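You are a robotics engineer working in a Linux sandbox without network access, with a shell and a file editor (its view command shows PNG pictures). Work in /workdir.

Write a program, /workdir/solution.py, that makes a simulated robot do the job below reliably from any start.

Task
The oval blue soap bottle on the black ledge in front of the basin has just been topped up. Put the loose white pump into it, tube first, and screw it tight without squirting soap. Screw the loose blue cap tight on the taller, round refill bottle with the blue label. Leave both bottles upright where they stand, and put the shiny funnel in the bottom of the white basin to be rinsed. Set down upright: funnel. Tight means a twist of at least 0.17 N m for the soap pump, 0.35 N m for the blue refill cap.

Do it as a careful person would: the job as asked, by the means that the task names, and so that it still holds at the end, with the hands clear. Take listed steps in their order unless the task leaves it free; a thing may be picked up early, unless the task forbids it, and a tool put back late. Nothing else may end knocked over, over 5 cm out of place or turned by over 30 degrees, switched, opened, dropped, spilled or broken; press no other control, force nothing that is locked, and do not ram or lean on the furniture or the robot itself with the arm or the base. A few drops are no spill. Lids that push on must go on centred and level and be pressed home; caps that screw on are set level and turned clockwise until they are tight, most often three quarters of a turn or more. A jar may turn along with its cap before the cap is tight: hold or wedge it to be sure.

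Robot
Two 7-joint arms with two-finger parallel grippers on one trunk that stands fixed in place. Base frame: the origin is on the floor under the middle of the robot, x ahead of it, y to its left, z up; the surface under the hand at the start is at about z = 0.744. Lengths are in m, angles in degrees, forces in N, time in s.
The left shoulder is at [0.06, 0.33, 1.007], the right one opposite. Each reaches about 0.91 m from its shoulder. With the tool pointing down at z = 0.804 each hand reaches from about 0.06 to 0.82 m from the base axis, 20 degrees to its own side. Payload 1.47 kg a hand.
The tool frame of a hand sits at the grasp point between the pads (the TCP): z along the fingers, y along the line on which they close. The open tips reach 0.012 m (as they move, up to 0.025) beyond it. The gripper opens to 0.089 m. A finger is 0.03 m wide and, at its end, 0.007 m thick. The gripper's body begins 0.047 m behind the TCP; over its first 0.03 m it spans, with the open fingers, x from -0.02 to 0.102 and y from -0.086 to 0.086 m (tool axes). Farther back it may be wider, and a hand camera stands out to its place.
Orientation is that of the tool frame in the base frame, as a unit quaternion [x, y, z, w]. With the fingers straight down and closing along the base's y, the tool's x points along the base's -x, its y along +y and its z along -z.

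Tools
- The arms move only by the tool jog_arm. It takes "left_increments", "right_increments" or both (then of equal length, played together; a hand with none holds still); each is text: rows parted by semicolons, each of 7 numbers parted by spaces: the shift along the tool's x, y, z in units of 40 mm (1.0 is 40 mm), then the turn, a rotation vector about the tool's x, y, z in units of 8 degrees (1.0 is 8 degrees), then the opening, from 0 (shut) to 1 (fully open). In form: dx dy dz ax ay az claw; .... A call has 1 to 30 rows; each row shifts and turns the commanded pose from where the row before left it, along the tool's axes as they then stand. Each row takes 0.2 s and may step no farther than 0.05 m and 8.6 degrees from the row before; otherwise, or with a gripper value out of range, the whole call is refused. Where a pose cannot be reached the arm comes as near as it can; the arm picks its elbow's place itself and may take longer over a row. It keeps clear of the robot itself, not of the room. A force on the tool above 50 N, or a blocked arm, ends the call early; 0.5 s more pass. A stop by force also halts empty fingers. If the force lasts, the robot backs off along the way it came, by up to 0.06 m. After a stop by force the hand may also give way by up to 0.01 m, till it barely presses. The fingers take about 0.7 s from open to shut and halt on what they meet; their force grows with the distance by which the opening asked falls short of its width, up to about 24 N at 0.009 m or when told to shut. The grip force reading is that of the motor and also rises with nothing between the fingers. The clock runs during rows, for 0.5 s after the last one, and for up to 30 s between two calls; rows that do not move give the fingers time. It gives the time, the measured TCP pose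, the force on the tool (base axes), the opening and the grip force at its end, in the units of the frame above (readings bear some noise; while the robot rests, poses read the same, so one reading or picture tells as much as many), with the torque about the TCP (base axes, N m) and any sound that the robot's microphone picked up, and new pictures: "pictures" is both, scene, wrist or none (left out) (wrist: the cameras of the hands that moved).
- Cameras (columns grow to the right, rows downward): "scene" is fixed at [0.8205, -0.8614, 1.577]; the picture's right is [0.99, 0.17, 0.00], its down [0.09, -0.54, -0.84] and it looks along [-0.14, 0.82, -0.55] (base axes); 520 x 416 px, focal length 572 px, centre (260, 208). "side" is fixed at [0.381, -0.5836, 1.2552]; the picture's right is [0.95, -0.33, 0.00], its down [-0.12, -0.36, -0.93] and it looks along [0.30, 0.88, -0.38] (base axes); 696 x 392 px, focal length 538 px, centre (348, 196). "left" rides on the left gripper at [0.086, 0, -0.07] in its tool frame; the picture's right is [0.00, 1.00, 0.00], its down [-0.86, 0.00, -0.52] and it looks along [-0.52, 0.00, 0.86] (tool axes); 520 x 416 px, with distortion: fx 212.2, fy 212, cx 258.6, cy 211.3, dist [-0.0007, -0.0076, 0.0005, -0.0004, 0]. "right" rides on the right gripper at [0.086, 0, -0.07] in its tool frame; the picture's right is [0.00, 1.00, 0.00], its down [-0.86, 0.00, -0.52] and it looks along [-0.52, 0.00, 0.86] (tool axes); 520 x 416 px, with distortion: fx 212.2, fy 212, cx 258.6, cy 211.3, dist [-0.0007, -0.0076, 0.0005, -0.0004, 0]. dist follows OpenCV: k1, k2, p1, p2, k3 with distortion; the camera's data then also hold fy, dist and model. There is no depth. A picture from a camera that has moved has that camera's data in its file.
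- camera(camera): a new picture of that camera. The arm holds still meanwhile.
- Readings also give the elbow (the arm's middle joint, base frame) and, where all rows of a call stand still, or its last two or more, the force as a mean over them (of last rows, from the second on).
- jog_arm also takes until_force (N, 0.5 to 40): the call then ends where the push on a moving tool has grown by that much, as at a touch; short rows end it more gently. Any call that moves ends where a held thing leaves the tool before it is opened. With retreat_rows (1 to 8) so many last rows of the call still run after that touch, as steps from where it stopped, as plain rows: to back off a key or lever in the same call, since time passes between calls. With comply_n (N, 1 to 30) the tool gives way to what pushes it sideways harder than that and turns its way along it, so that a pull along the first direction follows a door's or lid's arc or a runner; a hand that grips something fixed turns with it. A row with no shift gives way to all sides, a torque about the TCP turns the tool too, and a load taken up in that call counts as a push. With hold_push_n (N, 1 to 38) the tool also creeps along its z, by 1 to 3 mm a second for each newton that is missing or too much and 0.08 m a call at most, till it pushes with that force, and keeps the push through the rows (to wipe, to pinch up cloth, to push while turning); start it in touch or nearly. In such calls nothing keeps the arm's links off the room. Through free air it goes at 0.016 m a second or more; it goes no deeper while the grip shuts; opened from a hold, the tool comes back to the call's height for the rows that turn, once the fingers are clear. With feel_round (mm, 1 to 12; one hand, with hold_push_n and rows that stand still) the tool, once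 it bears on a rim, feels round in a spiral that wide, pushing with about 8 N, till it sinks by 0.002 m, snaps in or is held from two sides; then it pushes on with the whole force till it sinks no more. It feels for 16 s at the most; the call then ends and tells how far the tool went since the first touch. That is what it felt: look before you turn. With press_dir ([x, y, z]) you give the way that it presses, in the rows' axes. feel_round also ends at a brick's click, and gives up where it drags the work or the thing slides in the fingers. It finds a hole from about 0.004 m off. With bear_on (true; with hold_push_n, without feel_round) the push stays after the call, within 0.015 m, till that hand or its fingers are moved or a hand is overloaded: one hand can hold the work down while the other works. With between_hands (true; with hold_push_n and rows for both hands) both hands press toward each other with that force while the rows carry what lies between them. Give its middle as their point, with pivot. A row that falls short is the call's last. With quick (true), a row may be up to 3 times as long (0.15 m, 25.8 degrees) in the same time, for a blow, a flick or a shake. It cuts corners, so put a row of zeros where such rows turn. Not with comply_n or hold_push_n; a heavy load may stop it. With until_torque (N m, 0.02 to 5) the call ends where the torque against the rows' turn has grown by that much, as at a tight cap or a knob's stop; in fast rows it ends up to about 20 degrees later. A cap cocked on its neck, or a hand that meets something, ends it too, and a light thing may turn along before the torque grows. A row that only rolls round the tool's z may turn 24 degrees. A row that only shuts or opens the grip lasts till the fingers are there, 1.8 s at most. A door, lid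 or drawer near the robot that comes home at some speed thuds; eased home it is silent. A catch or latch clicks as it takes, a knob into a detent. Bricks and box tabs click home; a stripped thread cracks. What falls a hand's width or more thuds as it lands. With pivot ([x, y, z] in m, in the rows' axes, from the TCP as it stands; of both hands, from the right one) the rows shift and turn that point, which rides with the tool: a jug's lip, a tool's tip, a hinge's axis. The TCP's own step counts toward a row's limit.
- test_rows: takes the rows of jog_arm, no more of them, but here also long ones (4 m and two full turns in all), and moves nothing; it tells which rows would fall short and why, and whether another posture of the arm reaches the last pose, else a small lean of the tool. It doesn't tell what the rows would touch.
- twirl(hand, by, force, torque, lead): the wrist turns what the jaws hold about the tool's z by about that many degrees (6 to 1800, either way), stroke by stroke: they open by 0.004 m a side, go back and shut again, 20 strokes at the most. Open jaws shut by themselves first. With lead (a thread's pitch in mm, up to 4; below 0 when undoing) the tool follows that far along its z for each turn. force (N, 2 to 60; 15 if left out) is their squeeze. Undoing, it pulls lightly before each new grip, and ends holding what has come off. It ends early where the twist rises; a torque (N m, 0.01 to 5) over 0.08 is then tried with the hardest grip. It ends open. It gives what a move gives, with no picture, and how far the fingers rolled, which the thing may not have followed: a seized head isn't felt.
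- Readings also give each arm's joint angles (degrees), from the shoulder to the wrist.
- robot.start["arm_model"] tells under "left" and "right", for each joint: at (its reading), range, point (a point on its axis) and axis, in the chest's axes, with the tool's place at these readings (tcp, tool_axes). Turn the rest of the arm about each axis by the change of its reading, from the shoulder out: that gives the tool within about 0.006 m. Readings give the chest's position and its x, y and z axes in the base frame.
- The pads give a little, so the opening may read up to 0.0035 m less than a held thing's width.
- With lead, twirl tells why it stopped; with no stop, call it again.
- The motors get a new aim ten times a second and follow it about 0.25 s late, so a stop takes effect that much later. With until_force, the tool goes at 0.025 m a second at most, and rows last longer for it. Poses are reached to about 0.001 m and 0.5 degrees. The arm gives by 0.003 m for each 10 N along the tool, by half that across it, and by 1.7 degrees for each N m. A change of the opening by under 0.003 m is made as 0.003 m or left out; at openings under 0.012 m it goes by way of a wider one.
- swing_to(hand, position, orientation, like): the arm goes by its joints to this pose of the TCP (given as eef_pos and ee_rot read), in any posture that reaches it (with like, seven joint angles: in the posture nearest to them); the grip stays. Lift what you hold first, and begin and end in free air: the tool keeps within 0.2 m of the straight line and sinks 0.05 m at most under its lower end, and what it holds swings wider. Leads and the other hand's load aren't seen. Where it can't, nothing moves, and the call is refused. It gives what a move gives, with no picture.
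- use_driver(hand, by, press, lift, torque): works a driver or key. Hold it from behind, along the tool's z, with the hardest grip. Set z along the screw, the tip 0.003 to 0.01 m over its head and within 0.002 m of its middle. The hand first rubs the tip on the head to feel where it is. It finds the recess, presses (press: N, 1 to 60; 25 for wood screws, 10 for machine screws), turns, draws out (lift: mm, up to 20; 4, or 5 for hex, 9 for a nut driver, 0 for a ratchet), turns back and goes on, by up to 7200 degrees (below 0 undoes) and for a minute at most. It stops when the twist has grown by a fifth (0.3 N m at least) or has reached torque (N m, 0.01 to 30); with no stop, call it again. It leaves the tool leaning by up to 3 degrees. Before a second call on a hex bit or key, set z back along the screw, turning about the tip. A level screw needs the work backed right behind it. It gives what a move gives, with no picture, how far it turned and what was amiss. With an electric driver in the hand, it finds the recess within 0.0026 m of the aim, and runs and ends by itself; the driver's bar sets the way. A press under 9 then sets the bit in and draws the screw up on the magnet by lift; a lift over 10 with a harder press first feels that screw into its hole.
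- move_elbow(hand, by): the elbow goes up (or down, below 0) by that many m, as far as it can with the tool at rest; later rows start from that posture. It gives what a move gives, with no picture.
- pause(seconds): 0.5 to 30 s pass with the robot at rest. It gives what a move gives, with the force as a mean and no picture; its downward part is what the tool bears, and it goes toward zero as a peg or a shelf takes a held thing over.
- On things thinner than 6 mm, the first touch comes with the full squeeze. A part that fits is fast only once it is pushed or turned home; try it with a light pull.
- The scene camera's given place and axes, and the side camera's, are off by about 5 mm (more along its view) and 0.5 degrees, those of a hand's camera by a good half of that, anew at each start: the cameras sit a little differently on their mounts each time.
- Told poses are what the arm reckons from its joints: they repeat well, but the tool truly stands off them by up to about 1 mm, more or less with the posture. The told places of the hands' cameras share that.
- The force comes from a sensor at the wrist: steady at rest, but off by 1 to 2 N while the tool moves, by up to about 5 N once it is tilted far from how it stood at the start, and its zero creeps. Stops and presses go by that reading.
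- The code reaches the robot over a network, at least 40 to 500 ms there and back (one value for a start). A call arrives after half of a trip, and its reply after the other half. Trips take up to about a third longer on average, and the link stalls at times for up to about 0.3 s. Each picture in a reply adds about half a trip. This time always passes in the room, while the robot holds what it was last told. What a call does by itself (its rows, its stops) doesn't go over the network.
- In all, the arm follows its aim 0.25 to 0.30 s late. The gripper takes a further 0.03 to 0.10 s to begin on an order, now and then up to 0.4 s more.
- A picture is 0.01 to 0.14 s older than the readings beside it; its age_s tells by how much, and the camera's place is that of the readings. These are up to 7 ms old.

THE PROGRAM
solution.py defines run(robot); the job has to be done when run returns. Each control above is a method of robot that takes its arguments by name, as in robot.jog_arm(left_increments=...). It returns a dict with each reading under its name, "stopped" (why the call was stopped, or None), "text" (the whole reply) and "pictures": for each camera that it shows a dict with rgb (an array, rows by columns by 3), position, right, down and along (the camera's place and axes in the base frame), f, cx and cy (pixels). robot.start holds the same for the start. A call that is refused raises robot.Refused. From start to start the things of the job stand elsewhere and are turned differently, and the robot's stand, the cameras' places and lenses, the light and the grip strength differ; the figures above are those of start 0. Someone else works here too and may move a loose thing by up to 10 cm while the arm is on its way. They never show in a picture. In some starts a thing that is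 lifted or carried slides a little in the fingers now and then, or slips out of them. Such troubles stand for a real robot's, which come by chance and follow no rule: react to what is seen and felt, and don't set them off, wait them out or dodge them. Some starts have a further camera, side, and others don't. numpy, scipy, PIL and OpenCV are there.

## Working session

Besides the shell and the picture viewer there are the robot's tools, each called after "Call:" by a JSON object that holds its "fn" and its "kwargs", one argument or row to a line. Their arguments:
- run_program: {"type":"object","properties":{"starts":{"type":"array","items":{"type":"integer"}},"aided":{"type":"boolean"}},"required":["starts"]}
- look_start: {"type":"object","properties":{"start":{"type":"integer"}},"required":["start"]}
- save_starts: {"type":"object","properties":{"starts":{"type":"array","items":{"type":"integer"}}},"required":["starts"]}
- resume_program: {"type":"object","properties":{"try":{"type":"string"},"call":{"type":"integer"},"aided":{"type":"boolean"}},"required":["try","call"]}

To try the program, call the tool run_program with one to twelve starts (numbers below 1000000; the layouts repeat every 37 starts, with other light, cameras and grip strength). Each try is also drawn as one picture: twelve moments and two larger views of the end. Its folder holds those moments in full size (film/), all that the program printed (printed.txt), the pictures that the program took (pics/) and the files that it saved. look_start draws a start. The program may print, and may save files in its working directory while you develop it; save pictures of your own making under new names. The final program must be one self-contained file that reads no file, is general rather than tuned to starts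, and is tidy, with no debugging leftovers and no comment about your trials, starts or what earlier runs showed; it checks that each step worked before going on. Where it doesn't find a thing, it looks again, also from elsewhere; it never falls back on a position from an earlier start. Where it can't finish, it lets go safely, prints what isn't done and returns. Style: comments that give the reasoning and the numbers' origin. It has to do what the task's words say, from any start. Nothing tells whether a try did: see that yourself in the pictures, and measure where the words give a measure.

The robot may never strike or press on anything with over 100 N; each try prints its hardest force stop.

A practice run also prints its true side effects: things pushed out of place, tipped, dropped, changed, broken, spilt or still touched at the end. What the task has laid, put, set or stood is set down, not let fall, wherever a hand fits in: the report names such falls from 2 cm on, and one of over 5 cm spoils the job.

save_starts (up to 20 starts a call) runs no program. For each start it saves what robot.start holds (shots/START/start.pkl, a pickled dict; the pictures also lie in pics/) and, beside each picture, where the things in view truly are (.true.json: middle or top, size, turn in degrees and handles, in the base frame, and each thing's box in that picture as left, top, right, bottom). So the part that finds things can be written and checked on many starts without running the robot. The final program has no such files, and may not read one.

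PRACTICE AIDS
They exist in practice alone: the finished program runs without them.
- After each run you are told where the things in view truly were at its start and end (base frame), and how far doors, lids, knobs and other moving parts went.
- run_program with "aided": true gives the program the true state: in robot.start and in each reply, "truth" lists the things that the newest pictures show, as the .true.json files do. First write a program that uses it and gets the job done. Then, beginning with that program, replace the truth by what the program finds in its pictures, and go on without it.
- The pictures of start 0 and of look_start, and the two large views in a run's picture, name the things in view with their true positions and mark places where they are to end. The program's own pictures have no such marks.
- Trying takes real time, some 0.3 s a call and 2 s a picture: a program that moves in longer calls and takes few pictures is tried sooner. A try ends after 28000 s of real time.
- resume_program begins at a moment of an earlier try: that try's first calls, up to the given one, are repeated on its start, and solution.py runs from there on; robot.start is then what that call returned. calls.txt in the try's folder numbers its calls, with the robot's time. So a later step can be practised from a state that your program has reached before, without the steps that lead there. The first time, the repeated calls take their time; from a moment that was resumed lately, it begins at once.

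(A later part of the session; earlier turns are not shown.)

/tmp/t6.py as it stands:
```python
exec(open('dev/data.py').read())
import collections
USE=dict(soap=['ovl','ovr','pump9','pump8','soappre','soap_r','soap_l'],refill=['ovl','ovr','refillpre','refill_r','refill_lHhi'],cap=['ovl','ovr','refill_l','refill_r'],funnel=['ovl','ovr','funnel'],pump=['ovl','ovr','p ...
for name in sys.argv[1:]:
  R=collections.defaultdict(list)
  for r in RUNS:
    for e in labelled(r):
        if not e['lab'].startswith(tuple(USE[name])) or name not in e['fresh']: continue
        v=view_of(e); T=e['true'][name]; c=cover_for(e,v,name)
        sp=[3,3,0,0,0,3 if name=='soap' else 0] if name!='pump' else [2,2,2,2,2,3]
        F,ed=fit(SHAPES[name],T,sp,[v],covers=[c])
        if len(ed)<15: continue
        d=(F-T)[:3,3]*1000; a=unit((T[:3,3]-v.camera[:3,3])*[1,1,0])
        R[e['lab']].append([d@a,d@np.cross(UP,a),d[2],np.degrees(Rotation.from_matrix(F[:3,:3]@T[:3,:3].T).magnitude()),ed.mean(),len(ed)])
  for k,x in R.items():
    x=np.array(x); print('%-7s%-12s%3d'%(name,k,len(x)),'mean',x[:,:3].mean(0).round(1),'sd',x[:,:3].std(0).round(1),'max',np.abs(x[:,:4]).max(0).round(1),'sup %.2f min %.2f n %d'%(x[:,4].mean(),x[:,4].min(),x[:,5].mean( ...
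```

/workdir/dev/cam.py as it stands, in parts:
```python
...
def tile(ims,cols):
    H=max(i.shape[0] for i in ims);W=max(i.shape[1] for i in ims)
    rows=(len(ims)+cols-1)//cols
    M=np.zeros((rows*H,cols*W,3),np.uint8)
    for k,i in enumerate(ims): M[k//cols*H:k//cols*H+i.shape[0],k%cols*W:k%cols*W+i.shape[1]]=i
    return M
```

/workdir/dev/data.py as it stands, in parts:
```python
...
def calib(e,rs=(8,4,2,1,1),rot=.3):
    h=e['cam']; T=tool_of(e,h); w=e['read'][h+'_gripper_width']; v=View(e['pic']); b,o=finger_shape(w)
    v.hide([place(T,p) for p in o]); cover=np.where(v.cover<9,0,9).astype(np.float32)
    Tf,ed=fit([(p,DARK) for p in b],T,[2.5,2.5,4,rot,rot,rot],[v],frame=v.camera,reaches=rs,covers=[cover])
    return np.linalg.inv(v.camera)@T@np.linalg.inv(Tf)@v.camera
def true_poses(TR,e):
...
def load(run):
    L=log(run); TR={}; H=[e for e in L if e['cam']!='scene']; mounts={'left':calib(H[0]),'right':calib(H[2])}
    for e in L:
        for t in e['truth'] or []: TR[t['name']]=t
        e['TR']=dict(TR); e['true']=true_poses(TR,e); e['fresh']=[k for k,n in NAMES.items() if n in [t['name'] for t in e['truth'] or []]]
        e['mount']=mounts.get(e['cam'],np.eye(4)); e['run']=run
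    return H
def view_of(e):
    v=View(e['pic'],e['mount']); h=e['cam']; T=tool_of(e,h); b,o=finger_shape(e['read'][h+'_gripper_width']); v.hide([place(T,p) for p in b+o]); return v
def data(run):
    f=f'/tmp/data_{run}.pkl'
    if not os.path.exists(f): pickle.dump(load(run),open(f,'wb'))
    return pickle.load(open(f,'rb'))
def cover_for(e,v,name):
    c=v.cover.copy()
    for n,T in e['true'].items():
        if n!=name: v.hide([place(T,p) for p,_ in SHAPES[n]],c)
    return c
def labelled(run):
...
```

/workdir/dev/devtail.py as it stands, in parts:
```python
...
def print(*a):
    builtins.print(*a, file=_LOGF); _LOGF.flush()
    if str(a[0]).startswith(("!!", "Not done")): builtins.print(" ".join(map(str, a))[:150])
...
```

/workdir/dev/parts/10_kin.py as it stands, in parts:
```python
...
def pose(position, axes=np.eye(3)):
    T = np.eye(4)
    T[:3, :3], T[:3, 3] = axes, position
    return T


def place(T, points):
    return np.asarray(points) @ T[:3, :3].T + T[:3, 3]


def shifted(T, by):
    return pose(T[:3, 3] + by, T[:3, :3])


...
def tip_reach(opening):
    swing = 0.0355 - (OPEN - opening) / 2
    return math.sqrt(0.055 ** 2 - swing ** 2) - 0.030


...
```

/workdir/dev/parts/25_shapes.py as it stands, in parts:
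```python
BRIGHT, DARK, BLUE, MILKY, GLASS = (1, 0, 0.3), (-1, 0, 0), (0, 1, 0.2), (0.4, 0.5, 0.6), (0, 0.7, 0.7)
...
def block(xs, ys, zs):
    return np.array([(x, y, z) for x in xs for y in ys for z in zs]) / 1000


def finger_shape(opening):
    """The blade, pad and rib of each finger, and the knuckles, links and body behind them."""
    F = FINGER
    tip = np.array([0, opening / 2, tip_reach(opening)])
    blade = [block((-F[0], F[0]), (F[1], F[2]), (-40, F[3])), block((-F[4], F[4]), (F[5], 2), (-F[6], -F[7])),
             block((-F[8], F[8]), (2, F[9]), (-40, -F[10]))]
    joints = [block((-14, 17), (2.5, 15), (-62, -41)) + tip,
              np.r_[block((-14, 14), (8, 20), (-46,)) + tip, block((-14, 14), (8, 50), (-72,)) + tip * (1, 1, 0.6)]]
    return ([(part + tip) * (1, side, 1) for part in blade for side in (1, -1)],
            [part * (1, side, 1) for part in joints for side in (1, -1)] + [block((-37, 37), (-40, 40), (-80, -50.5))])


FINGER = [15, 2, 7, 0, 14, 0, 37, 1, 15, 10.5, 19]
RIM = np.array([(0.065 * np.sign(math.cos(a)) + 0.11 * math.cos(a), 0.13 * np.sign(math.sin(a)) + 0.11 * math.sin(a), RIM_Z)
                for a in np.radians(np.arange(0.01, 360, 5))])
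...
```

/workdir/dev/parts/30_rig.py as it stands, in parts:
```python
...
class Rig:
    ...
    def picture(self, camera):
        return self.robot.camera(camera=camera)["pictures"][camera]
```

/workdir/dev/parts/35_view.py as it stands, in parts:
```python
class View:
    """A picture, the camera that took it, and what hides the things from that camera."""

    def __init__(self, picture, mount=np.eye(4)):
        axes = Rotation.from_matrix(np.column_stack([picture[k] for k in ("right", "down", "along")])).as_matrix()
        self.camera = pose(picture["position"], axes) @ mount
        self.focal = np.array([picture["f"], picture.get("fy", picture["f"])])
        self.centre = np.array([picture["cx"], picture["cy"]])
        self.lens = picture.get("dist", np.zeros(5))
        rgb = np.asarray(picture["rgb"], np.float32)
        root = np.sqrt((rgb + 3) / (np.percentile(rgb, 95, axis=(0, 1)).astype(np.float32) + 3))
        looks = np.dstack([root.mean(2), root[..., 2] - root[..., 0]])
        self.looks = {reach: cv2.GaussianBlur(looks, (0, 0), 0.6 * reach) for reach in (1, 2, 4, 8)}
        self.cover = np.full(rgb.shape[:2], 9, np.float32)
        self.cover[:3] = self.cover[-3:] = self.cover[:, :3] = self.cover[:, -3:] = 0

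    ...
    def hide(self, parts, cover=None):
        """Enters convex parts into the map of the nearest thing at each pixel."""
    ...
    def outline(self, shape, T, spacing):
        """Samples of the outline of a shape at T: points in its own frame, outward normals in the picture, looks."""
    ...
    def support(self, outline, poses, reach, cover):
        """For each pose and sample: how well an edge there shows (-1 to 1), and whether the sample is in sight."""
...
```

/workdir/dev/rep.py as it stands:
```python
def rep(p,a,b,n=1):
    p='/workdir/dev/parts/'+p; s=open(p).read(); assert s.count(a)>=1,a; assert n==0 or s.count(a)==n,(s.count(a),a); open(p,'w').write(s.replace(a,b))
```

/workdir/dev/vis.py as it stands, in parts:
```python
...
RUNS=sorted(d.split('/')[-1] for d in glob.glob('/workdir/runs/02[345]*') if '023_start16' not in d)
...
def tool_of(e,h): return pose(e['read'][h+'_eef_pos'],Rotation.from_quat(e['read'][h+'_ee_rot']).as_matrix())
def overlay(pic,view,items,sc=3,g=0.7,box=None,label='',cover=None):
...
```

```bash
cd /workdir; cat > /tmp/t7.py <<'E'
exec(open('dev/data.py').read())
for r in ('024_start3','024_start6'):
    D=labelled(r); print(r)
    for e in D[:16]+D[20:26]:
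        G=np.linalg.inv(tool_of(e,e['cam'])); v=View(e['pic']); C=G@v.camera
        print(e['cam'][0],e['lab'],C[:3,3]*1000,Rotation.from_matrix(C[:3,:3]).as_euler('zyx',degrees=True),e['pic'].get('age_s'))
E
python /tmp/t7.py | cut -c1-120
```

```text
024_start3
l cal [ 86.31   0.3  -69.67] [ 89.91 -31.23  -0.09] 0.047
l ovl [ 86.12   0.39 -70.16] [ 89.92 -31.11  -0.04] 0.017
r cal [ 85.61  -0.81 -70.79] [ 89.92 -31.15  -0.03] 0.039
r ovr [ 85.14  -0.37 -71.03] [ 89.98 -31.09  -0.03] 0.042
r pickpump [ 86.22   0.8  -69.71] [ 89.85 -31.    -0.11] 0.043
r pickpump [ 86.47   1.13 -69.48] [ 89.88 -31.01  -0.1 ] 0.049
r pumpheld [ 86.6   0.9 -69.4] [ 89.94 -31.11  -0.11] 0.022
r pumpheld [ 86.59   0.93 -69.4 ] [ 89.89 -31.06  -0.09] 0.036
r pump100 [ 85.77  -0.68 -70.92] [ 89.91 -31.2   -0.01] 0.038
r pump99 [ 85.52  -0.43 -71.23] [ 89.89 -31.22  -0.03] 0.049
r pump97 [ 85.45  -0.38 -70.99] [ 89.97 -31.15   0.09] 0.021
r pump93 [ 85.44  -0.74 -70.88] [ 89.86 -31.23  -0.05] 0.021
r pump89 [ 85.54  -0.65 -70.95] [ 89.87 -31.18  -0.05] 0.02
r soappre [ 85.58  -0.32 -70.9 ] [ 89.91 -31.11  -0.03] 0.043
r soap_r [ 85.55  -0.22 -70.84] [ 89.84 -31.23  -0.06] 0.046
l soap_l [ 86.02  -0.1  -69.7 ] [ 89.95 -31.21   0.05] 0.041
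r soap_r [ 85.43   0.12 -71.01] [ 89.93 -31.2    0.07] 0.043
r refillpre [ 85.9  -1.5 -70.2] [ 89.98 -31.23  -0.15] 0.045
r refill_r [ 85.9   -0.94 -70.6 ] [ 90.01 -31.16   0.2 ] 0.034
l refill_llo [ 86.49   0.13 -69.85] [ 89.82 -31.11  -0.05] 0.031
l refill_llo [ 86.11   0.68 -69.98] [ 89.93 -31.12  -0.01] 0.037
l refill_lHlo [ 86.61   0.25 -69.65] [ 89.91 -31.19  -0.08] 0.023
024_start6
l cal [ 86.1   -0.56 -69.88] [ 90.08 -31.12   0.03] 0.04
l ovl [ 86.28  -0.21 -69.56] [ 90.02 -31.07  -0.03] 0.036
r cal [ 86.05   0.57 -68.76] [ 90.06 -31.06  -0.07] 0.052
r ovr [ 86.91   0.3  -68.64] [ 90.1  -31.05   0.07] 0.043
r pickpump [ 86.28  -0.96 -69.1 ] [ 90.12 -31.12   0.16] 0.025
r pickpump [ 86.13  -1.33 -69.09] [ 90.03 -31.1    0.03] 0.055
r pumpheld [ 86.    -1.09 -69.17] [ 90.06 -31.12   0.1 ] 0.024
r pumpheld [ 85.86  -1.06 -68.98] [ 90.12 -31.13   0.17] 0.045
r pump100 [ 85.62   0.73 -68.49] [ 90.03 -31.14   0.03] 0.048
r pump99 [ 86.     0.43 -68.68] [ 90.1  -31.14  -0.02] 0.049
r pump96 [ 85.82   0.66 -68.5 ] [ 90.09 -31.11  -0.01] 0.037
r pump93 [ 85.83   0.76 -68.44] [ 90.02 -31.14  -0.13] 0.03
r pump89 [ 85.73   0.56 -68.4 ] [ 90.02 -31.15  -0.13] 0.053
r soappre [ 85.4    0.03 -68.17] [ 90.1  -31.23  -0.03] 0.033
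r soap_r [ 85.9    0.35 -68.34] [ 90.09 -31.24  -0.04] 0.035
l soap_l [ 86.5    0.71 -69.77] [ 90.19 -31.12   0.05] 0.026
r soap_r [ 85.9    0.14 -68.26] [ 90.04 -31.21  -0.07] 0.052
r refillpre [ 85.68   1.43 -69.48] [ 89.86 -30.97  -0.1 ] 0.026
r refill_r [ 85.24   1.53 -69.72] [ 89.9  -30.97  -0.11] 0.052
l refill_llo [ 86.31  -0.17 -70.02] [ 90.18 -31.07   0.04] 0.025
l refill_llo [ 86.36  -0.1  -69.9 ] [ 90.2  -31.07   0.09] 0.025
l refill_lHlo [ 86.32  -0.53 -69.92] [ 90.09 -31.17   0.02] 0.034
```

```bash
cd /workdir; rm /tmp/data_*.pkl; python - <<'E'
import sys; sys.path.insert(0,'dev')
from rep import rep
rep('35_view.py','''    def __init__(self, picture, mount=np.eye(4)):
        axes = Rotation.from_matrix(np.column_stack([picture[k] for k in ("right", "down", "along")])).as_matrix()
        self.camera = pose(picture["position"], axes) @ mount
''','''    def __init__(self, picture, camera=None):
        axes = Rotation.from_matrix(np.column_stack([picture[k] for k in ("right", "down", "along")])).as_matrix()
        self.camera = pose(picture["position"], axes) if camera is None else camera
''')
s=open('dev/data.py').read()
s=s.replace("return np.linalg.inv(v.camera)@T@np.linalg.inv(Tf)@v.camera","return np.linalg.inv(Tf)@v.camera").replace("v=View(e['pic'],e['mount']); h=e['cam']; T=tool_of(e,h);","h=e['cam']; T=tool_of(e,h); v=View(e['pic'],T@e['mount']);")
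open('dev/data.py','w').write(s)
E
python -c "
exec(open('dev/data.py').read())
M=[]
for r in RUNS:
    D=data(r); M+=[D[0]['mount'][:3,3],D[2]['mount'][:3,3]]
print(np.mean(M,0)*1000,np.std(M,0)*1000)"
python /tmp/t6.py soap refill > /tmp/o1.txt 2>&1 & python /tmp/t6.py cap funnel pump > /tmp/o2.txt 2>&1; wait; cut -c1-160 /tmp/o1.txt /tmp/o2.txt | grep -v "pump   pump[19]\|pump9[27]"
```

```text
[ 86.7    0.27 -70.12] [2.11 1.25 2.79]
soap   ovl          22 mean [0.8 0.4 0. ] sd [0.6 0.6 0. ] max [1.9 1.7 0.  4.1] sup 0.49 min 0.44 n 122
soap   ovr          22 mean [ 0.7 -0.2  0. ] sd [0.7 1.1 0. ] max [1.9 2.2 0.  1.9] sup 0.46 min 0.41 n 128
soap   pump99       23 mean [ 1.1 -0.3  0. ] sd [0.7 0.5 0. ] max [2.4 1.5 0.  4. ] sup 0.51 min 0.45 n 91
soap   pump93       20 mean [ 1.2 -0.2  0. ] sd [0.7 0.4 0. ] max [2.1 1.2 0.  7.9] sup 0.57 min 0.48 n 90
soap   pump89       21 mean [ 0.9 -0.2  0. ] sd [0.5 0.5 0. ] max [1.7 1.1 0.  2.7] sup 0.57 min 0.46 n 29
soap   soappre      23 mean [0.8 0.3 0. ] sd [1.2 0.8 0. ] max [3.1 1.9 0.  9.4] sup 0.41 min 0.36 n 223
soap   soap_r       91 mean [0.8 0.5 0. ] sd [1.  0.8 0. ] max [ 4.1  3.3  0.  13.5] sup 0.33 min 0.26 n 284
soap   soap_l       68 mean [-2.5  0.1  0. ] sd [3.  1.2 0. ] max [7.8 2.9 0.  8.8] sup 0.38 min 0.25 n 136
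soap   pump96       18 mean [ 1.  -0.3  0. ] sd [0.7 0.6 0. ] max [2.2 1.1 0.  3.3] sup 0.51 min 0.44 n 105
refill ovl          22 mean [-0.4  0.5  0. ] sd [1.3 0.8 0. ] max [3.3 1.9 0.  0. ] sup 0.60 min 0.56 n 140
refill ovr          22 mean [0.9 0.5 0. ] sd [1.1 0.5 0. ] max [2.4 1.4 0.  0. ] sup 0.64 min 0.55 n 109
refill refillpre    22 mean [-0.3 -0.   0. ] sd [0.6 0.5 0. ] max [1.5 1.2 0.  0. ] sup 0.43 min 0.38 n 297
refill refill_r     76 mean [1.7 0.  0. ] sd [0.5 0.5 0. ] max [2.9 1.1 0.  0. ] sup 0.39 min 0.26 n 282
refill refill_lHhi  22 mean [-1.  -0.4  0. ] sd [0.6 0.9 0. ] max [2.  2.4 0.  0. ] sup 0.55 min 0.47 n 55
refill refill_rH    64 mean [ 1.7 -0.1  0. ] sd [0.5 0.5 0. ] max [2.9 1.3 0.  0. ] sup 0.38 min 0.28 n 304
cap    ovl          22 mean [1.1 0.3 0. ] sd [0.7 0.7 0. ] max [2.5 1.5 0.  0. ] sup 0.61 min 0.57 n 30
cap    ovr          22 mean [ 0.7 -0.6  0. ] sd [0.7 1.2 0. ] max [1.8 2.4 0.  0. ] sup 0.62 min 0.59 n 33
cap    refill_llo   44 mean [-0.7  0.2  0. ] sd [0.6 0.5 0. ] max [1.8 1.4 0.  0. ] sup 0.59 min 0.50 n 71
cap    refill_lHlo  44 mean [-1.1  0.   0. ] sd [0.7 0.6 0. ] max [3.3 1.3 0.  0. ] sup 0.50 min 0.39 n 64
cap    refill_lHhi  22 mean [-1.   0.1  0. ] sd [1.2 1.  0. ] max [5.2 3.6 0.  0. ] sup 0.39 min 0.26 n 63
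cap    refill_rH    43 mean [1.3 0.3 0. ] sd [3.2 1.1 0. ] max [12.8  3.4  0.   0. ] sup 0.33 min 0.15 n 148
cap    refill_lhi   54 mean [-0.3  0.2  0. ] sd [0.5 0.7 0. ] max [1.2 2.1 0.  0. ] sup 0.53 min 0.44 n 79
cap    refill_r     57 mean [0.7 0.1 0. ] sd [1.4 0.7 0. ] max [4.8 1.9 0.  0. ] sup 0.51 min 0.29 n 164
funnel ovl          22 mean [ 1.7 -0.9  0. ] sd [1.2 0.6 0. ] max [3.4 2.5 0.  0. ] sup 0.73 min 0.59 n 65
funnel ovr          22 mean [ 0.2 -1.   0. ] sd [1.2 1.6 0. ] max [2.5 3.2 0.  0. ] sup 0.76 min 0.65 n 85
funnel funnel_l     49 mean [-0.  -0.1  0. ] sd [1.  0.8 0. ] max [2.8 2.8 0.  0. ] sup 0.73 min 0.42 n 77
funnel funnel_lH    44 mean [-0.4 -0.   0. ] sd [1.1 0.9 0. ] max [5.2 3.8 0.  0. ] sup 0.61 min 0.30 n 82
funnel funnel_lHB   43 mean [-1.2 -0.   0. ] sd [3.4 3.1 0. ] max [ 8.3 10.3  0.   0. ] sup 0.23 min 0.03 n 78
funnel funnel_lB    44 mean [ 1.  -0.7  0. ] sd [4.  4.3 0. ] max [10.8 10.3  0.   0. ] sup 0.18 min 0.08 n 90
pump   ovl          22 mean [0.5 0.2 0.6] sd [0.7 0.9 0.4] max [2.  2.1 1.3 1.6] sup 0.81 min 0.76 n 84
pump   ovr          22 mean [ 0.7 -0.6  0.5] sd [0.8 0.9 0.3] max [1.8 1.9 1.1 1.2] sup 0.80 min 0.75 n 81
pump   pickpump     44 mean [-2.3 -0.6  1.3] sd [0.6 0.5 0.7] max [3.5 1.7 3.2 3.1] sup 0.81 min 0.77 n 189
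pump   pumpheld     44 mean [-2.2 -0.3  0.6] sd [0.6 0.7 0.7] max [3.9 1.7 2.4 6. ] sup 0.74 min 0.56 n 187
pump   pump89       22 mean [ 0.8  0.2 -0.4] sd [1.4 1.2 1.8] max [ 3.5  4.9  3.4 12.9] sup 0.31 min 0.18 n 169
pump   soappre      23 mean [ 2.4 -1.2  0.8] sd [2.6 1.6 1.1] max [5.5 3.4 3.3 8.3] sup 0.26 min 0.17 n 206
pump   soap_r       91 mean [-0.3  0.4  1. ] sd [2.7 0.8 1.5] max [8.1 2.8 5.3 8.8] sup 0.28 min 0.15 n 257
pump   soap_l       68 mean [-1.3 -0.   1.1] sd [0.7 0.5 1.5] max [ 3.   1.5  5.1 12. ] sup 0.58 min 0.38 n 102
```

```bash
cd /workdir; cat > /tmp/t8.py <<'E'
exec(open('dev/data.py').read())
C=pickle.load(open('/tmp/cal.pkl','rb'))
for it in range(2):
    M=[calib(e) for r,e in C]; mean=np.mean([m[:3,3] for m in M],0); print(mean*1000, np.mean([Rotation.from_matrix(m[:3,:3]@(np.linalg.inv(tool_of(e,e['cam']))@View(e['pic']).camera)[:3,:3].T).as_rotvec(degrees=True) for m,(r,e) in zip(M,C)],0))
    S=[]
    for m,(r,e) in zip(M,C):
        T=tool_of(e,e['cam']); w=e['read'][e['cam']+'_gripper_width']; v=View(e['pic'],T@shifted(m,np.array([0.0859,0,-0.0701])*[1,0,1]+[0,mean[1],0]-mean)); v.looks={1:v.looks[1]}
        v.hide([place(T,p) for p in finger_shape(w)[1]]); S.append((v,T,w,np.where(v.cover<9,0,9).astype(np.float32)))
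    def score():
        t=0
        for v,T,w,c in S:
            e,s=v.support(v.outline([(p,DARK) for p in finger_shape(w)[0]],T,1.5),T[None],1,c); t+=e[s].mean()
        return t/len(S)
    best=score(); print(best)
    for step in (0.5,0.25,0.25):
        for k in range(len(FINGER)):
            for d in (step,-step):
                ok=False
                while True:
                    FINGER[k]+=d; s=score()
                    if s>best+3e-4: best=s; ok=True
                    else: FINGER[k]-=d; break
                if ok: break
    print(best,FINGER,flush=True)
E
python /tmp/t8.py | cut -c1-180
```

```text
[ 86.7    0.27 -70.12] [-0.05  0.03 -0.04]
0.6952263
0.7494655 [14.25, 2.5, 7.25, -1.0, 14.25, 0.0, 37.5, 2.0, 14.75, 10.0, 19.0]
[ 85.92   0.28 -70.2 ] [-0.04  0.04 -0.03]
0.74926966
0.74926966 [14.25, 2.5, 7.25, -1.0, 14.25, 0.0, 37.5, 2.0, 14.75, 10.0, 19.0]
```

```bash
cd /workdir; python - <<'E'
import sys; sys.path.insert(0,'dev')
from rep import rep
rep('35_view.py','np.array([picture["cx"], picture["cy"]])','np.array([picture["cx"], picture["cy"]]) - 0.5')
E
python /tmp/t8.py | cut -c1-180
```

```text
[ 86.9    0.11 -70.01] [-0.    0.04 -0.01]
0.6633208
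0.74530566 [13.75, 2.5, 7.5, -0.5, 14.0, 0.0, 38.0, 2.0, 13.75, 10.5, 18.5]
[ 86.09   0.13 -70.26] [0.   0.08 0.  ]
0.74529684
0.74633145 [13.75, 2.5, 7.5, -0.5, 14.0, 0.0, 37.75, 2.0, 14.0, 10.5, 18.5]
```

```bash
cd /workdir; rm /tmp/data_*.pkl; python - <<'E'
s=open('dev/parts/25_shapes.py').read()
a=s.index('    F = FINGER'); b=s.index('    joints = [')
s=s[:a]+'''    tip = np.array([0, opening / 2, tip_reach(opening)])
    blade = [block((-13.8, 13.8), ys, zs) for ys, zs in (((0, 2.5), (-37.8, -2)), ((2.5, 7.5), (-40, -0.5)), ((2.5, 10.5), (-40, -18.5)))]
'''+s[b:]
s=s.replace("FINGER = [15, 2, 7, 0, 14, 0, 37, 1, 15, 10.5, 19]\n","")
open('dev/parts/25_shapes.py','w').write(s)
E
python -c "
exec(open('dev/data.py').read())
M=[]
for r in RUNS:
    D=data(r); M+=[D[0]['mount'][:3,3],D[2]['mount'][:3,3]]
print(np.mean(M,0)*1000,np.std(M,0)*1000)"
python /tmp/t6.py soap refill > /tmp/o1.txt 2>&1 & python /tmp/t6.py cap funnel pump > /tmp/o2.txt 2>&1; wait; cut -c1-160 /tmp/o1.txt /tmp/o2.txt | grep -v "pump   pump[19]\|pump9[27]"
cat > /tmp/t9.py <<'E'
exec(open('dev/data.py').read())
ims=[]
def rr(z,inset): 
    return np.array([(0.065*np.sign(math.cos(a))+(0.11-inset)*math.cos(a),0.13*np.sign(math.sin(a))+(0.11-inset)*math.sin(a),z) for a in np.radians(np.arange(0.01,360,5))])
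B=[(np.r_[rr(.874,0),rr(.84,0.003),rr(.81,.012),rr(.78,.03),rr(.76,.05)],BRIGHT),(rr(.874,0),BRIGHT)]
D=data('024_start2')
for i in (1,3,12,21):
    e=D[i]; v=view_of(e); ims.append(overlay(e['pic'],v,[(B,e['room'])],sc=2,box=[0,0,520,330]))
cv2.imwrite('/tmp/m.png',cam.tile(ims,2))
E
python /tmp/t9.py
```

```text
[ 86.25   0.15 -70.2 ] [2.15 1.38 2.68]
soap   ovl          22 mean [ 0.1 -0.4  0. ] sd [0.7 0.8 0. ] max [1.5 1.9 0.  4.1] sup 0.49 min 0.43 n 123
soap   ovr          22 mean [-0.1  0.6  0. ] sd [0.9 1.1 0. ] max [1.9 2.7 0.  1.8] sup 0.46 min 0.41 n 128
soap   pump99       23 mean [ 0.5 -0.3  0. ] sd [0.7 0.6 0. ] max [1.5 1.8 0.  6. ] sup 0.52 min 0.45 n 88
soap   pump93       20 mean [ 0.6 -0.3  0. ] sd [0.7 0.4 0. ] max [1.4 1.2 0.  7.4] sup 0.56 min 0.49 n 92
soap   pump89       22 mean [ 0.4 -0.3  0. ] sd [0.5 0.4 0. ] max [1.2 1.3 0.  2.9] sup 0.59 min 0.50 n 31
soap   soappre      23 mean [-0.   0.4  0. ] sd [1.2 0.9 0. ] max [ 3.1  1.9  0.  11. ] sup 0.40 min 0.33 n 225
soap   soap_r       91 mean [0.4 0.4 0. ] sd [1.  0.8 0. ] max [ 3.2  3.5  0.  10.3] sup 0.32 min 0.27 n 286
soap   soap_l       68 mean [-1.7  0.3  0. ] sd [2.9 1.3 0. ] max [7.  4.6 0.  7.5] sup 0.38 min 0.25 n 134
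soap   pump96       18 mean [ 0.5 -0.3  0. ] sd [0.7 0.6 0. ] max [1.3 1.3 0.  3.9] sup 0.50 min 0.44 n 104
refill ovl          22 mean [-0.8 -0.5  0. ] sd [1.3 1.  0. ] max [3.  2.3 0.  0. ] sup 0.60 min 0.57 n 140
refill ovr          22 mean [ 0.  -0.2  0. ] sd [1.2 0.7 0. ] max [2.1 1.5 0.  0. ] sup 0.64 min 0.55 n 109
refill refillpre    22 mean [-0.9 -0.   0. ] sd [0.6 0.5 0. ] max [1.8 1.1 0.  0. ] sup 0.43 min 0.38 n 299
refill refill_r     76 mean [ 1.6 -0.   0. ] sd [0.6 0.5 0. ] max [2.7 1.2 0.  0. ] sup 0.36 min 0.22 n 293
refill refill_lHhi  22 mean [-0.1 -0.2  0. ] sd [0.6 0.9 0. ] max [1.2 2.  0.  0. ] sup 0.55 min 0.46 n 56
refill refill_rH    64 mean [ 1.6 -0.1  0. ] sd [0.6 0.5 0. ] max [2.9 1.3 0.  0. ] sup 0.35 min 0.26 n 308
cap    ovl          22 mean [0.2 0.1 0. ] sd [0.8 0.8 0. ] max [1.5 1.8 0.  0. ] sup 0.61 min 0.57 n 30
cap    ovr          22 mean [0.2 0.4 0. ] sd [0.9 1.2 0. ] max [2.2 2.7 0.  0. ] sup 0.62 min 0.59 n 33
cap    refill_llo   44 mean [-0.1  0.3  0. ] sd [0.6 0.6 0. ] max [1.3 1.7 0.  0. ] sup 0.59 min 0.50 n 71
cap    refill_lHlo  44 mean [-0.4  0.   0. ] sd [0.7 0.6 0. ] max [2.5 1.3 0.  0. ] sup 0.50 min 0.39 n 65
cap    refill_lHhi  22 mean [-0.4  0.   0. ] sd [1.2 1.  0. ] max [4.9 3.6 0.  0. ] sup 0.39 min 0.26 n 64
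cap    refill_rH    43 mean [1.  0.2 0. ] sd [4.1 1.3 0. ] max [18.5  4.8  0.   0. ] sup 0.35 min 0.15 n 150
cap    refill_lhi   54 mean [0.4 0.3 0. ] sd [0.5 0.7 0. ] max [1.7 2.3 0.  0. ] sup 0.53 min 0.45 n 78
cap    refill_r     58 mean [-0.3  0.2  0. ] sd [1.2 0.6 0. ] max [3.3 1.9 0.  0. ] sup 0.49 min 0.27 n 164
funnel ovl          22 mean [ 0.7 -0.3  0. ] sd [1.2 1.1 0. ] max [2.7 3.1 0.  0. ] sup 0.73 min 0.59 n 65
funnel ovr          22 mean [-0.2  0.3  0. ] sd [1.5 1.4 0. ] max [3.4 3.  0.  0. ] sup 0.76 min 0.65 n 84
funnel funnel_l     49 mean [ 0.2 -0.2  0. ] sd [0.7 0.8 0. ] max [2.2 2.8 0.  0. ] sup 0.73 min 0.42 n 77
funnel funnel_lH    44 mean [-0.1 -0.   0. ] sd [1.  0.9 0. ] max [5.9 3.6 0.  0. ] sup 0.61 min 0.31 n 82
funnel funnel_lHB   43 mean [-1.3 -0.3  0. ] sd [3.7 3.7 0. ] max [11.5 10.4  0.   0. ] sup 0.23 min 0.04 n 78
funnel funnel_lB    44 mean [ 0.7 -0.7  0. ] sd [4.  4.5 0. ] max [10.2 11.8  0.   0. ] sup 0.18 min 0.08 n 90
pump   ovl          22 mean [ 0.2 -0.8  0.5] sd [0.8 1.1 0.4] max [1.8 3.3 1.1 1.7] sup 0.81 min 0.76 n 84
pump   ovr          22 mean [-0.5 -0.4  0.2] sd [0.9 1.  0.3] max [2.4 1.9 0.7 1.1] sup 0.80 min 0.75 n 81
pump   pickpump     44 mean [-1.7 -0.3  1.5] sd [0.6 0.5 0.7] max [2.8 1.3 3.3 3.2] sup 0.81 min 0.77 n 189
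pump   pumpheld     44 mean [-1.6 -0.   0.8] sd [0.5 0.7 0.6] max [2.9 1.4 2.6 6. ] sup 0.74 min 0.57 n 188
pump   pump89       22 mean [ 0.3 -0.1 -0.6] sd [1.5 0.8 2. ] max [ 4.4  1.8  3.5 12.6] sup 0.31 min 0.21 n 173
pump   soappre      23 mean [ 2.7 -1.2  0.4] sd [2.4 1.2 1.1] max [7.1 3.4 2.8 8.5] sup 0.26 min 0.17 n 204
pump   soap_r       91 mean [-0.3  0.5  0.5] sd [2.8 0.8 1.4] max [ 8.6  3.   4.9 10.2] sup 0.28 min 0.07 n 255
pump   soap_l       68 mean [-0.7  0.1  1.5] sd [0.7 0.6 1.6] max [ 2.7  1.9  5.7 12.5] sup 0.58 min 0.15 n 101
```

View /tmp/m.png

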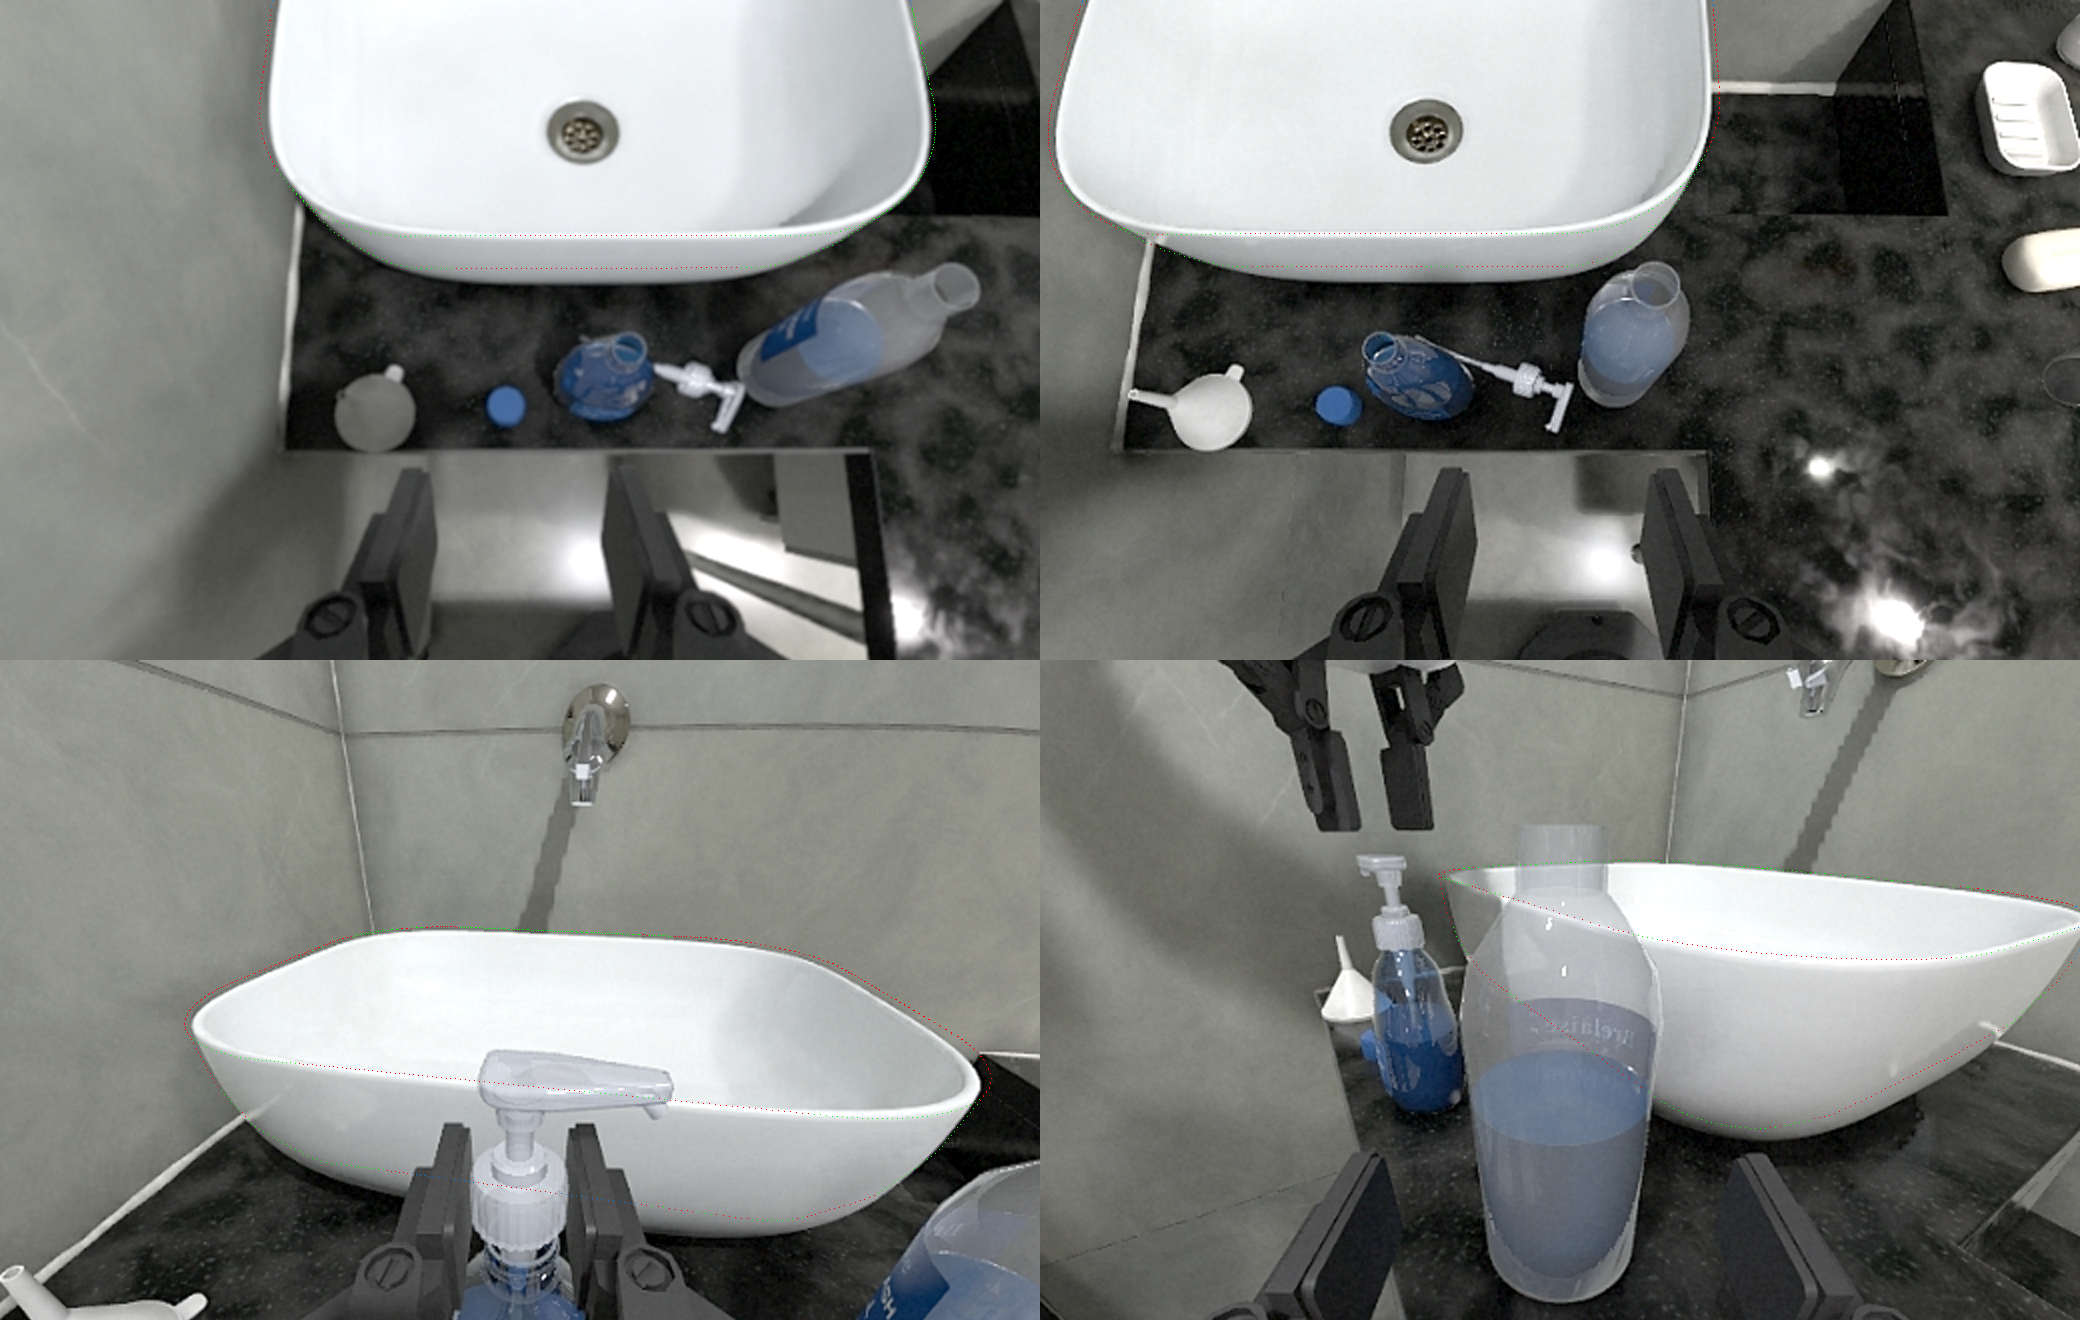

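```bash
cd /workdir; cat > /tmp/t9.py <<'E'
exec(open('dev/data.py').read())
def rings(profile, n=32, squareness=2):
    a = np.linspace(0, 2 * np.pi, n, endpoint=False); c,s=np.cos(a),np.sin(a); k=(np.abs(c)**squareness+np.abs(s)**squareness)**(-1/squareness)
    return np.concatenate([np.c_[row[1]*c*k,row[-1]*s*k,np.full(n,row[0])] for row in profile])/1000
P=[874,176,238,4.2, 172,234, 162,222, 142,198, 125,175, 780,30]
def shape(P): 
    rim=(P[0],P[1],P[2])
    return [(rings([rim,(840,P[4],P[5]),(805,P[6],P[7]),(770,P[8],P[9]),(750,P[10],P[11])],64,P[3]),BRIGHT),(rings([rim],64,P[3]),BRIGHT),(rings([(P[12],P[13])]),DARK)]
S=[]
for r in RUNS[::2]:
    for e in labelled(r):
        if e['lab'] in('cal','ovl','ovr','pump89','refillpre'):
            v=view_of(e); v.cover=cover_for(e,v,''); v.looks={k:v.looks[k] for k in (1,2)}; S.append((v,e['room']))
def score(re):
    t=0; sh=shape(P)
    for v,T in S:
        e,s=v.support(v.outline(sh[:1],T,6),T[None],re,v.cover); t+=e[s].mean()
        for k in (1,2):
            e,s=v.support(v.outline(sh[k:k+1],T,6 if k==1 else 2),T[None],re,v.cover); t+=0.3*e[s].mean() if s.any() else 0
    return t/len(S)
for re,step in ((2,2),(2,1),(1,1),(1,0.5)):
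    best=score(re)
    for k in range(len(P)):
        for d in (step,-step):
            ok=False; d*=0.1 if k==3 else 1
            while True:
                P[k]+=d; s=score(re)
                if s>best+2e-4: best=s; ok=True
                else: P[k]-=d; break
            if ok: break
    print(best,np.round(P,1),flush=True)
E
python /tmp/t9.py
```

```text
1.0981266 [872.  176.  236.    4.2 174.  234.  172.  222.  154.  214.  125.  175.  780.   28. ]
1.1129388 [872.  176.  237.    4.1 174.  234.  171.  222.  154.  215.  125.  175.  781.   28. ]
0.95573133 [872.  175.  237.    4.1 174.  235.  171.  222.  155.  215.  125.  175.  780.   28. ]
0.9604 [872.  175.5 237.    4.1 174.  235.  171.5 222.  155.  215.  125.  175.  780.   28. ]
```

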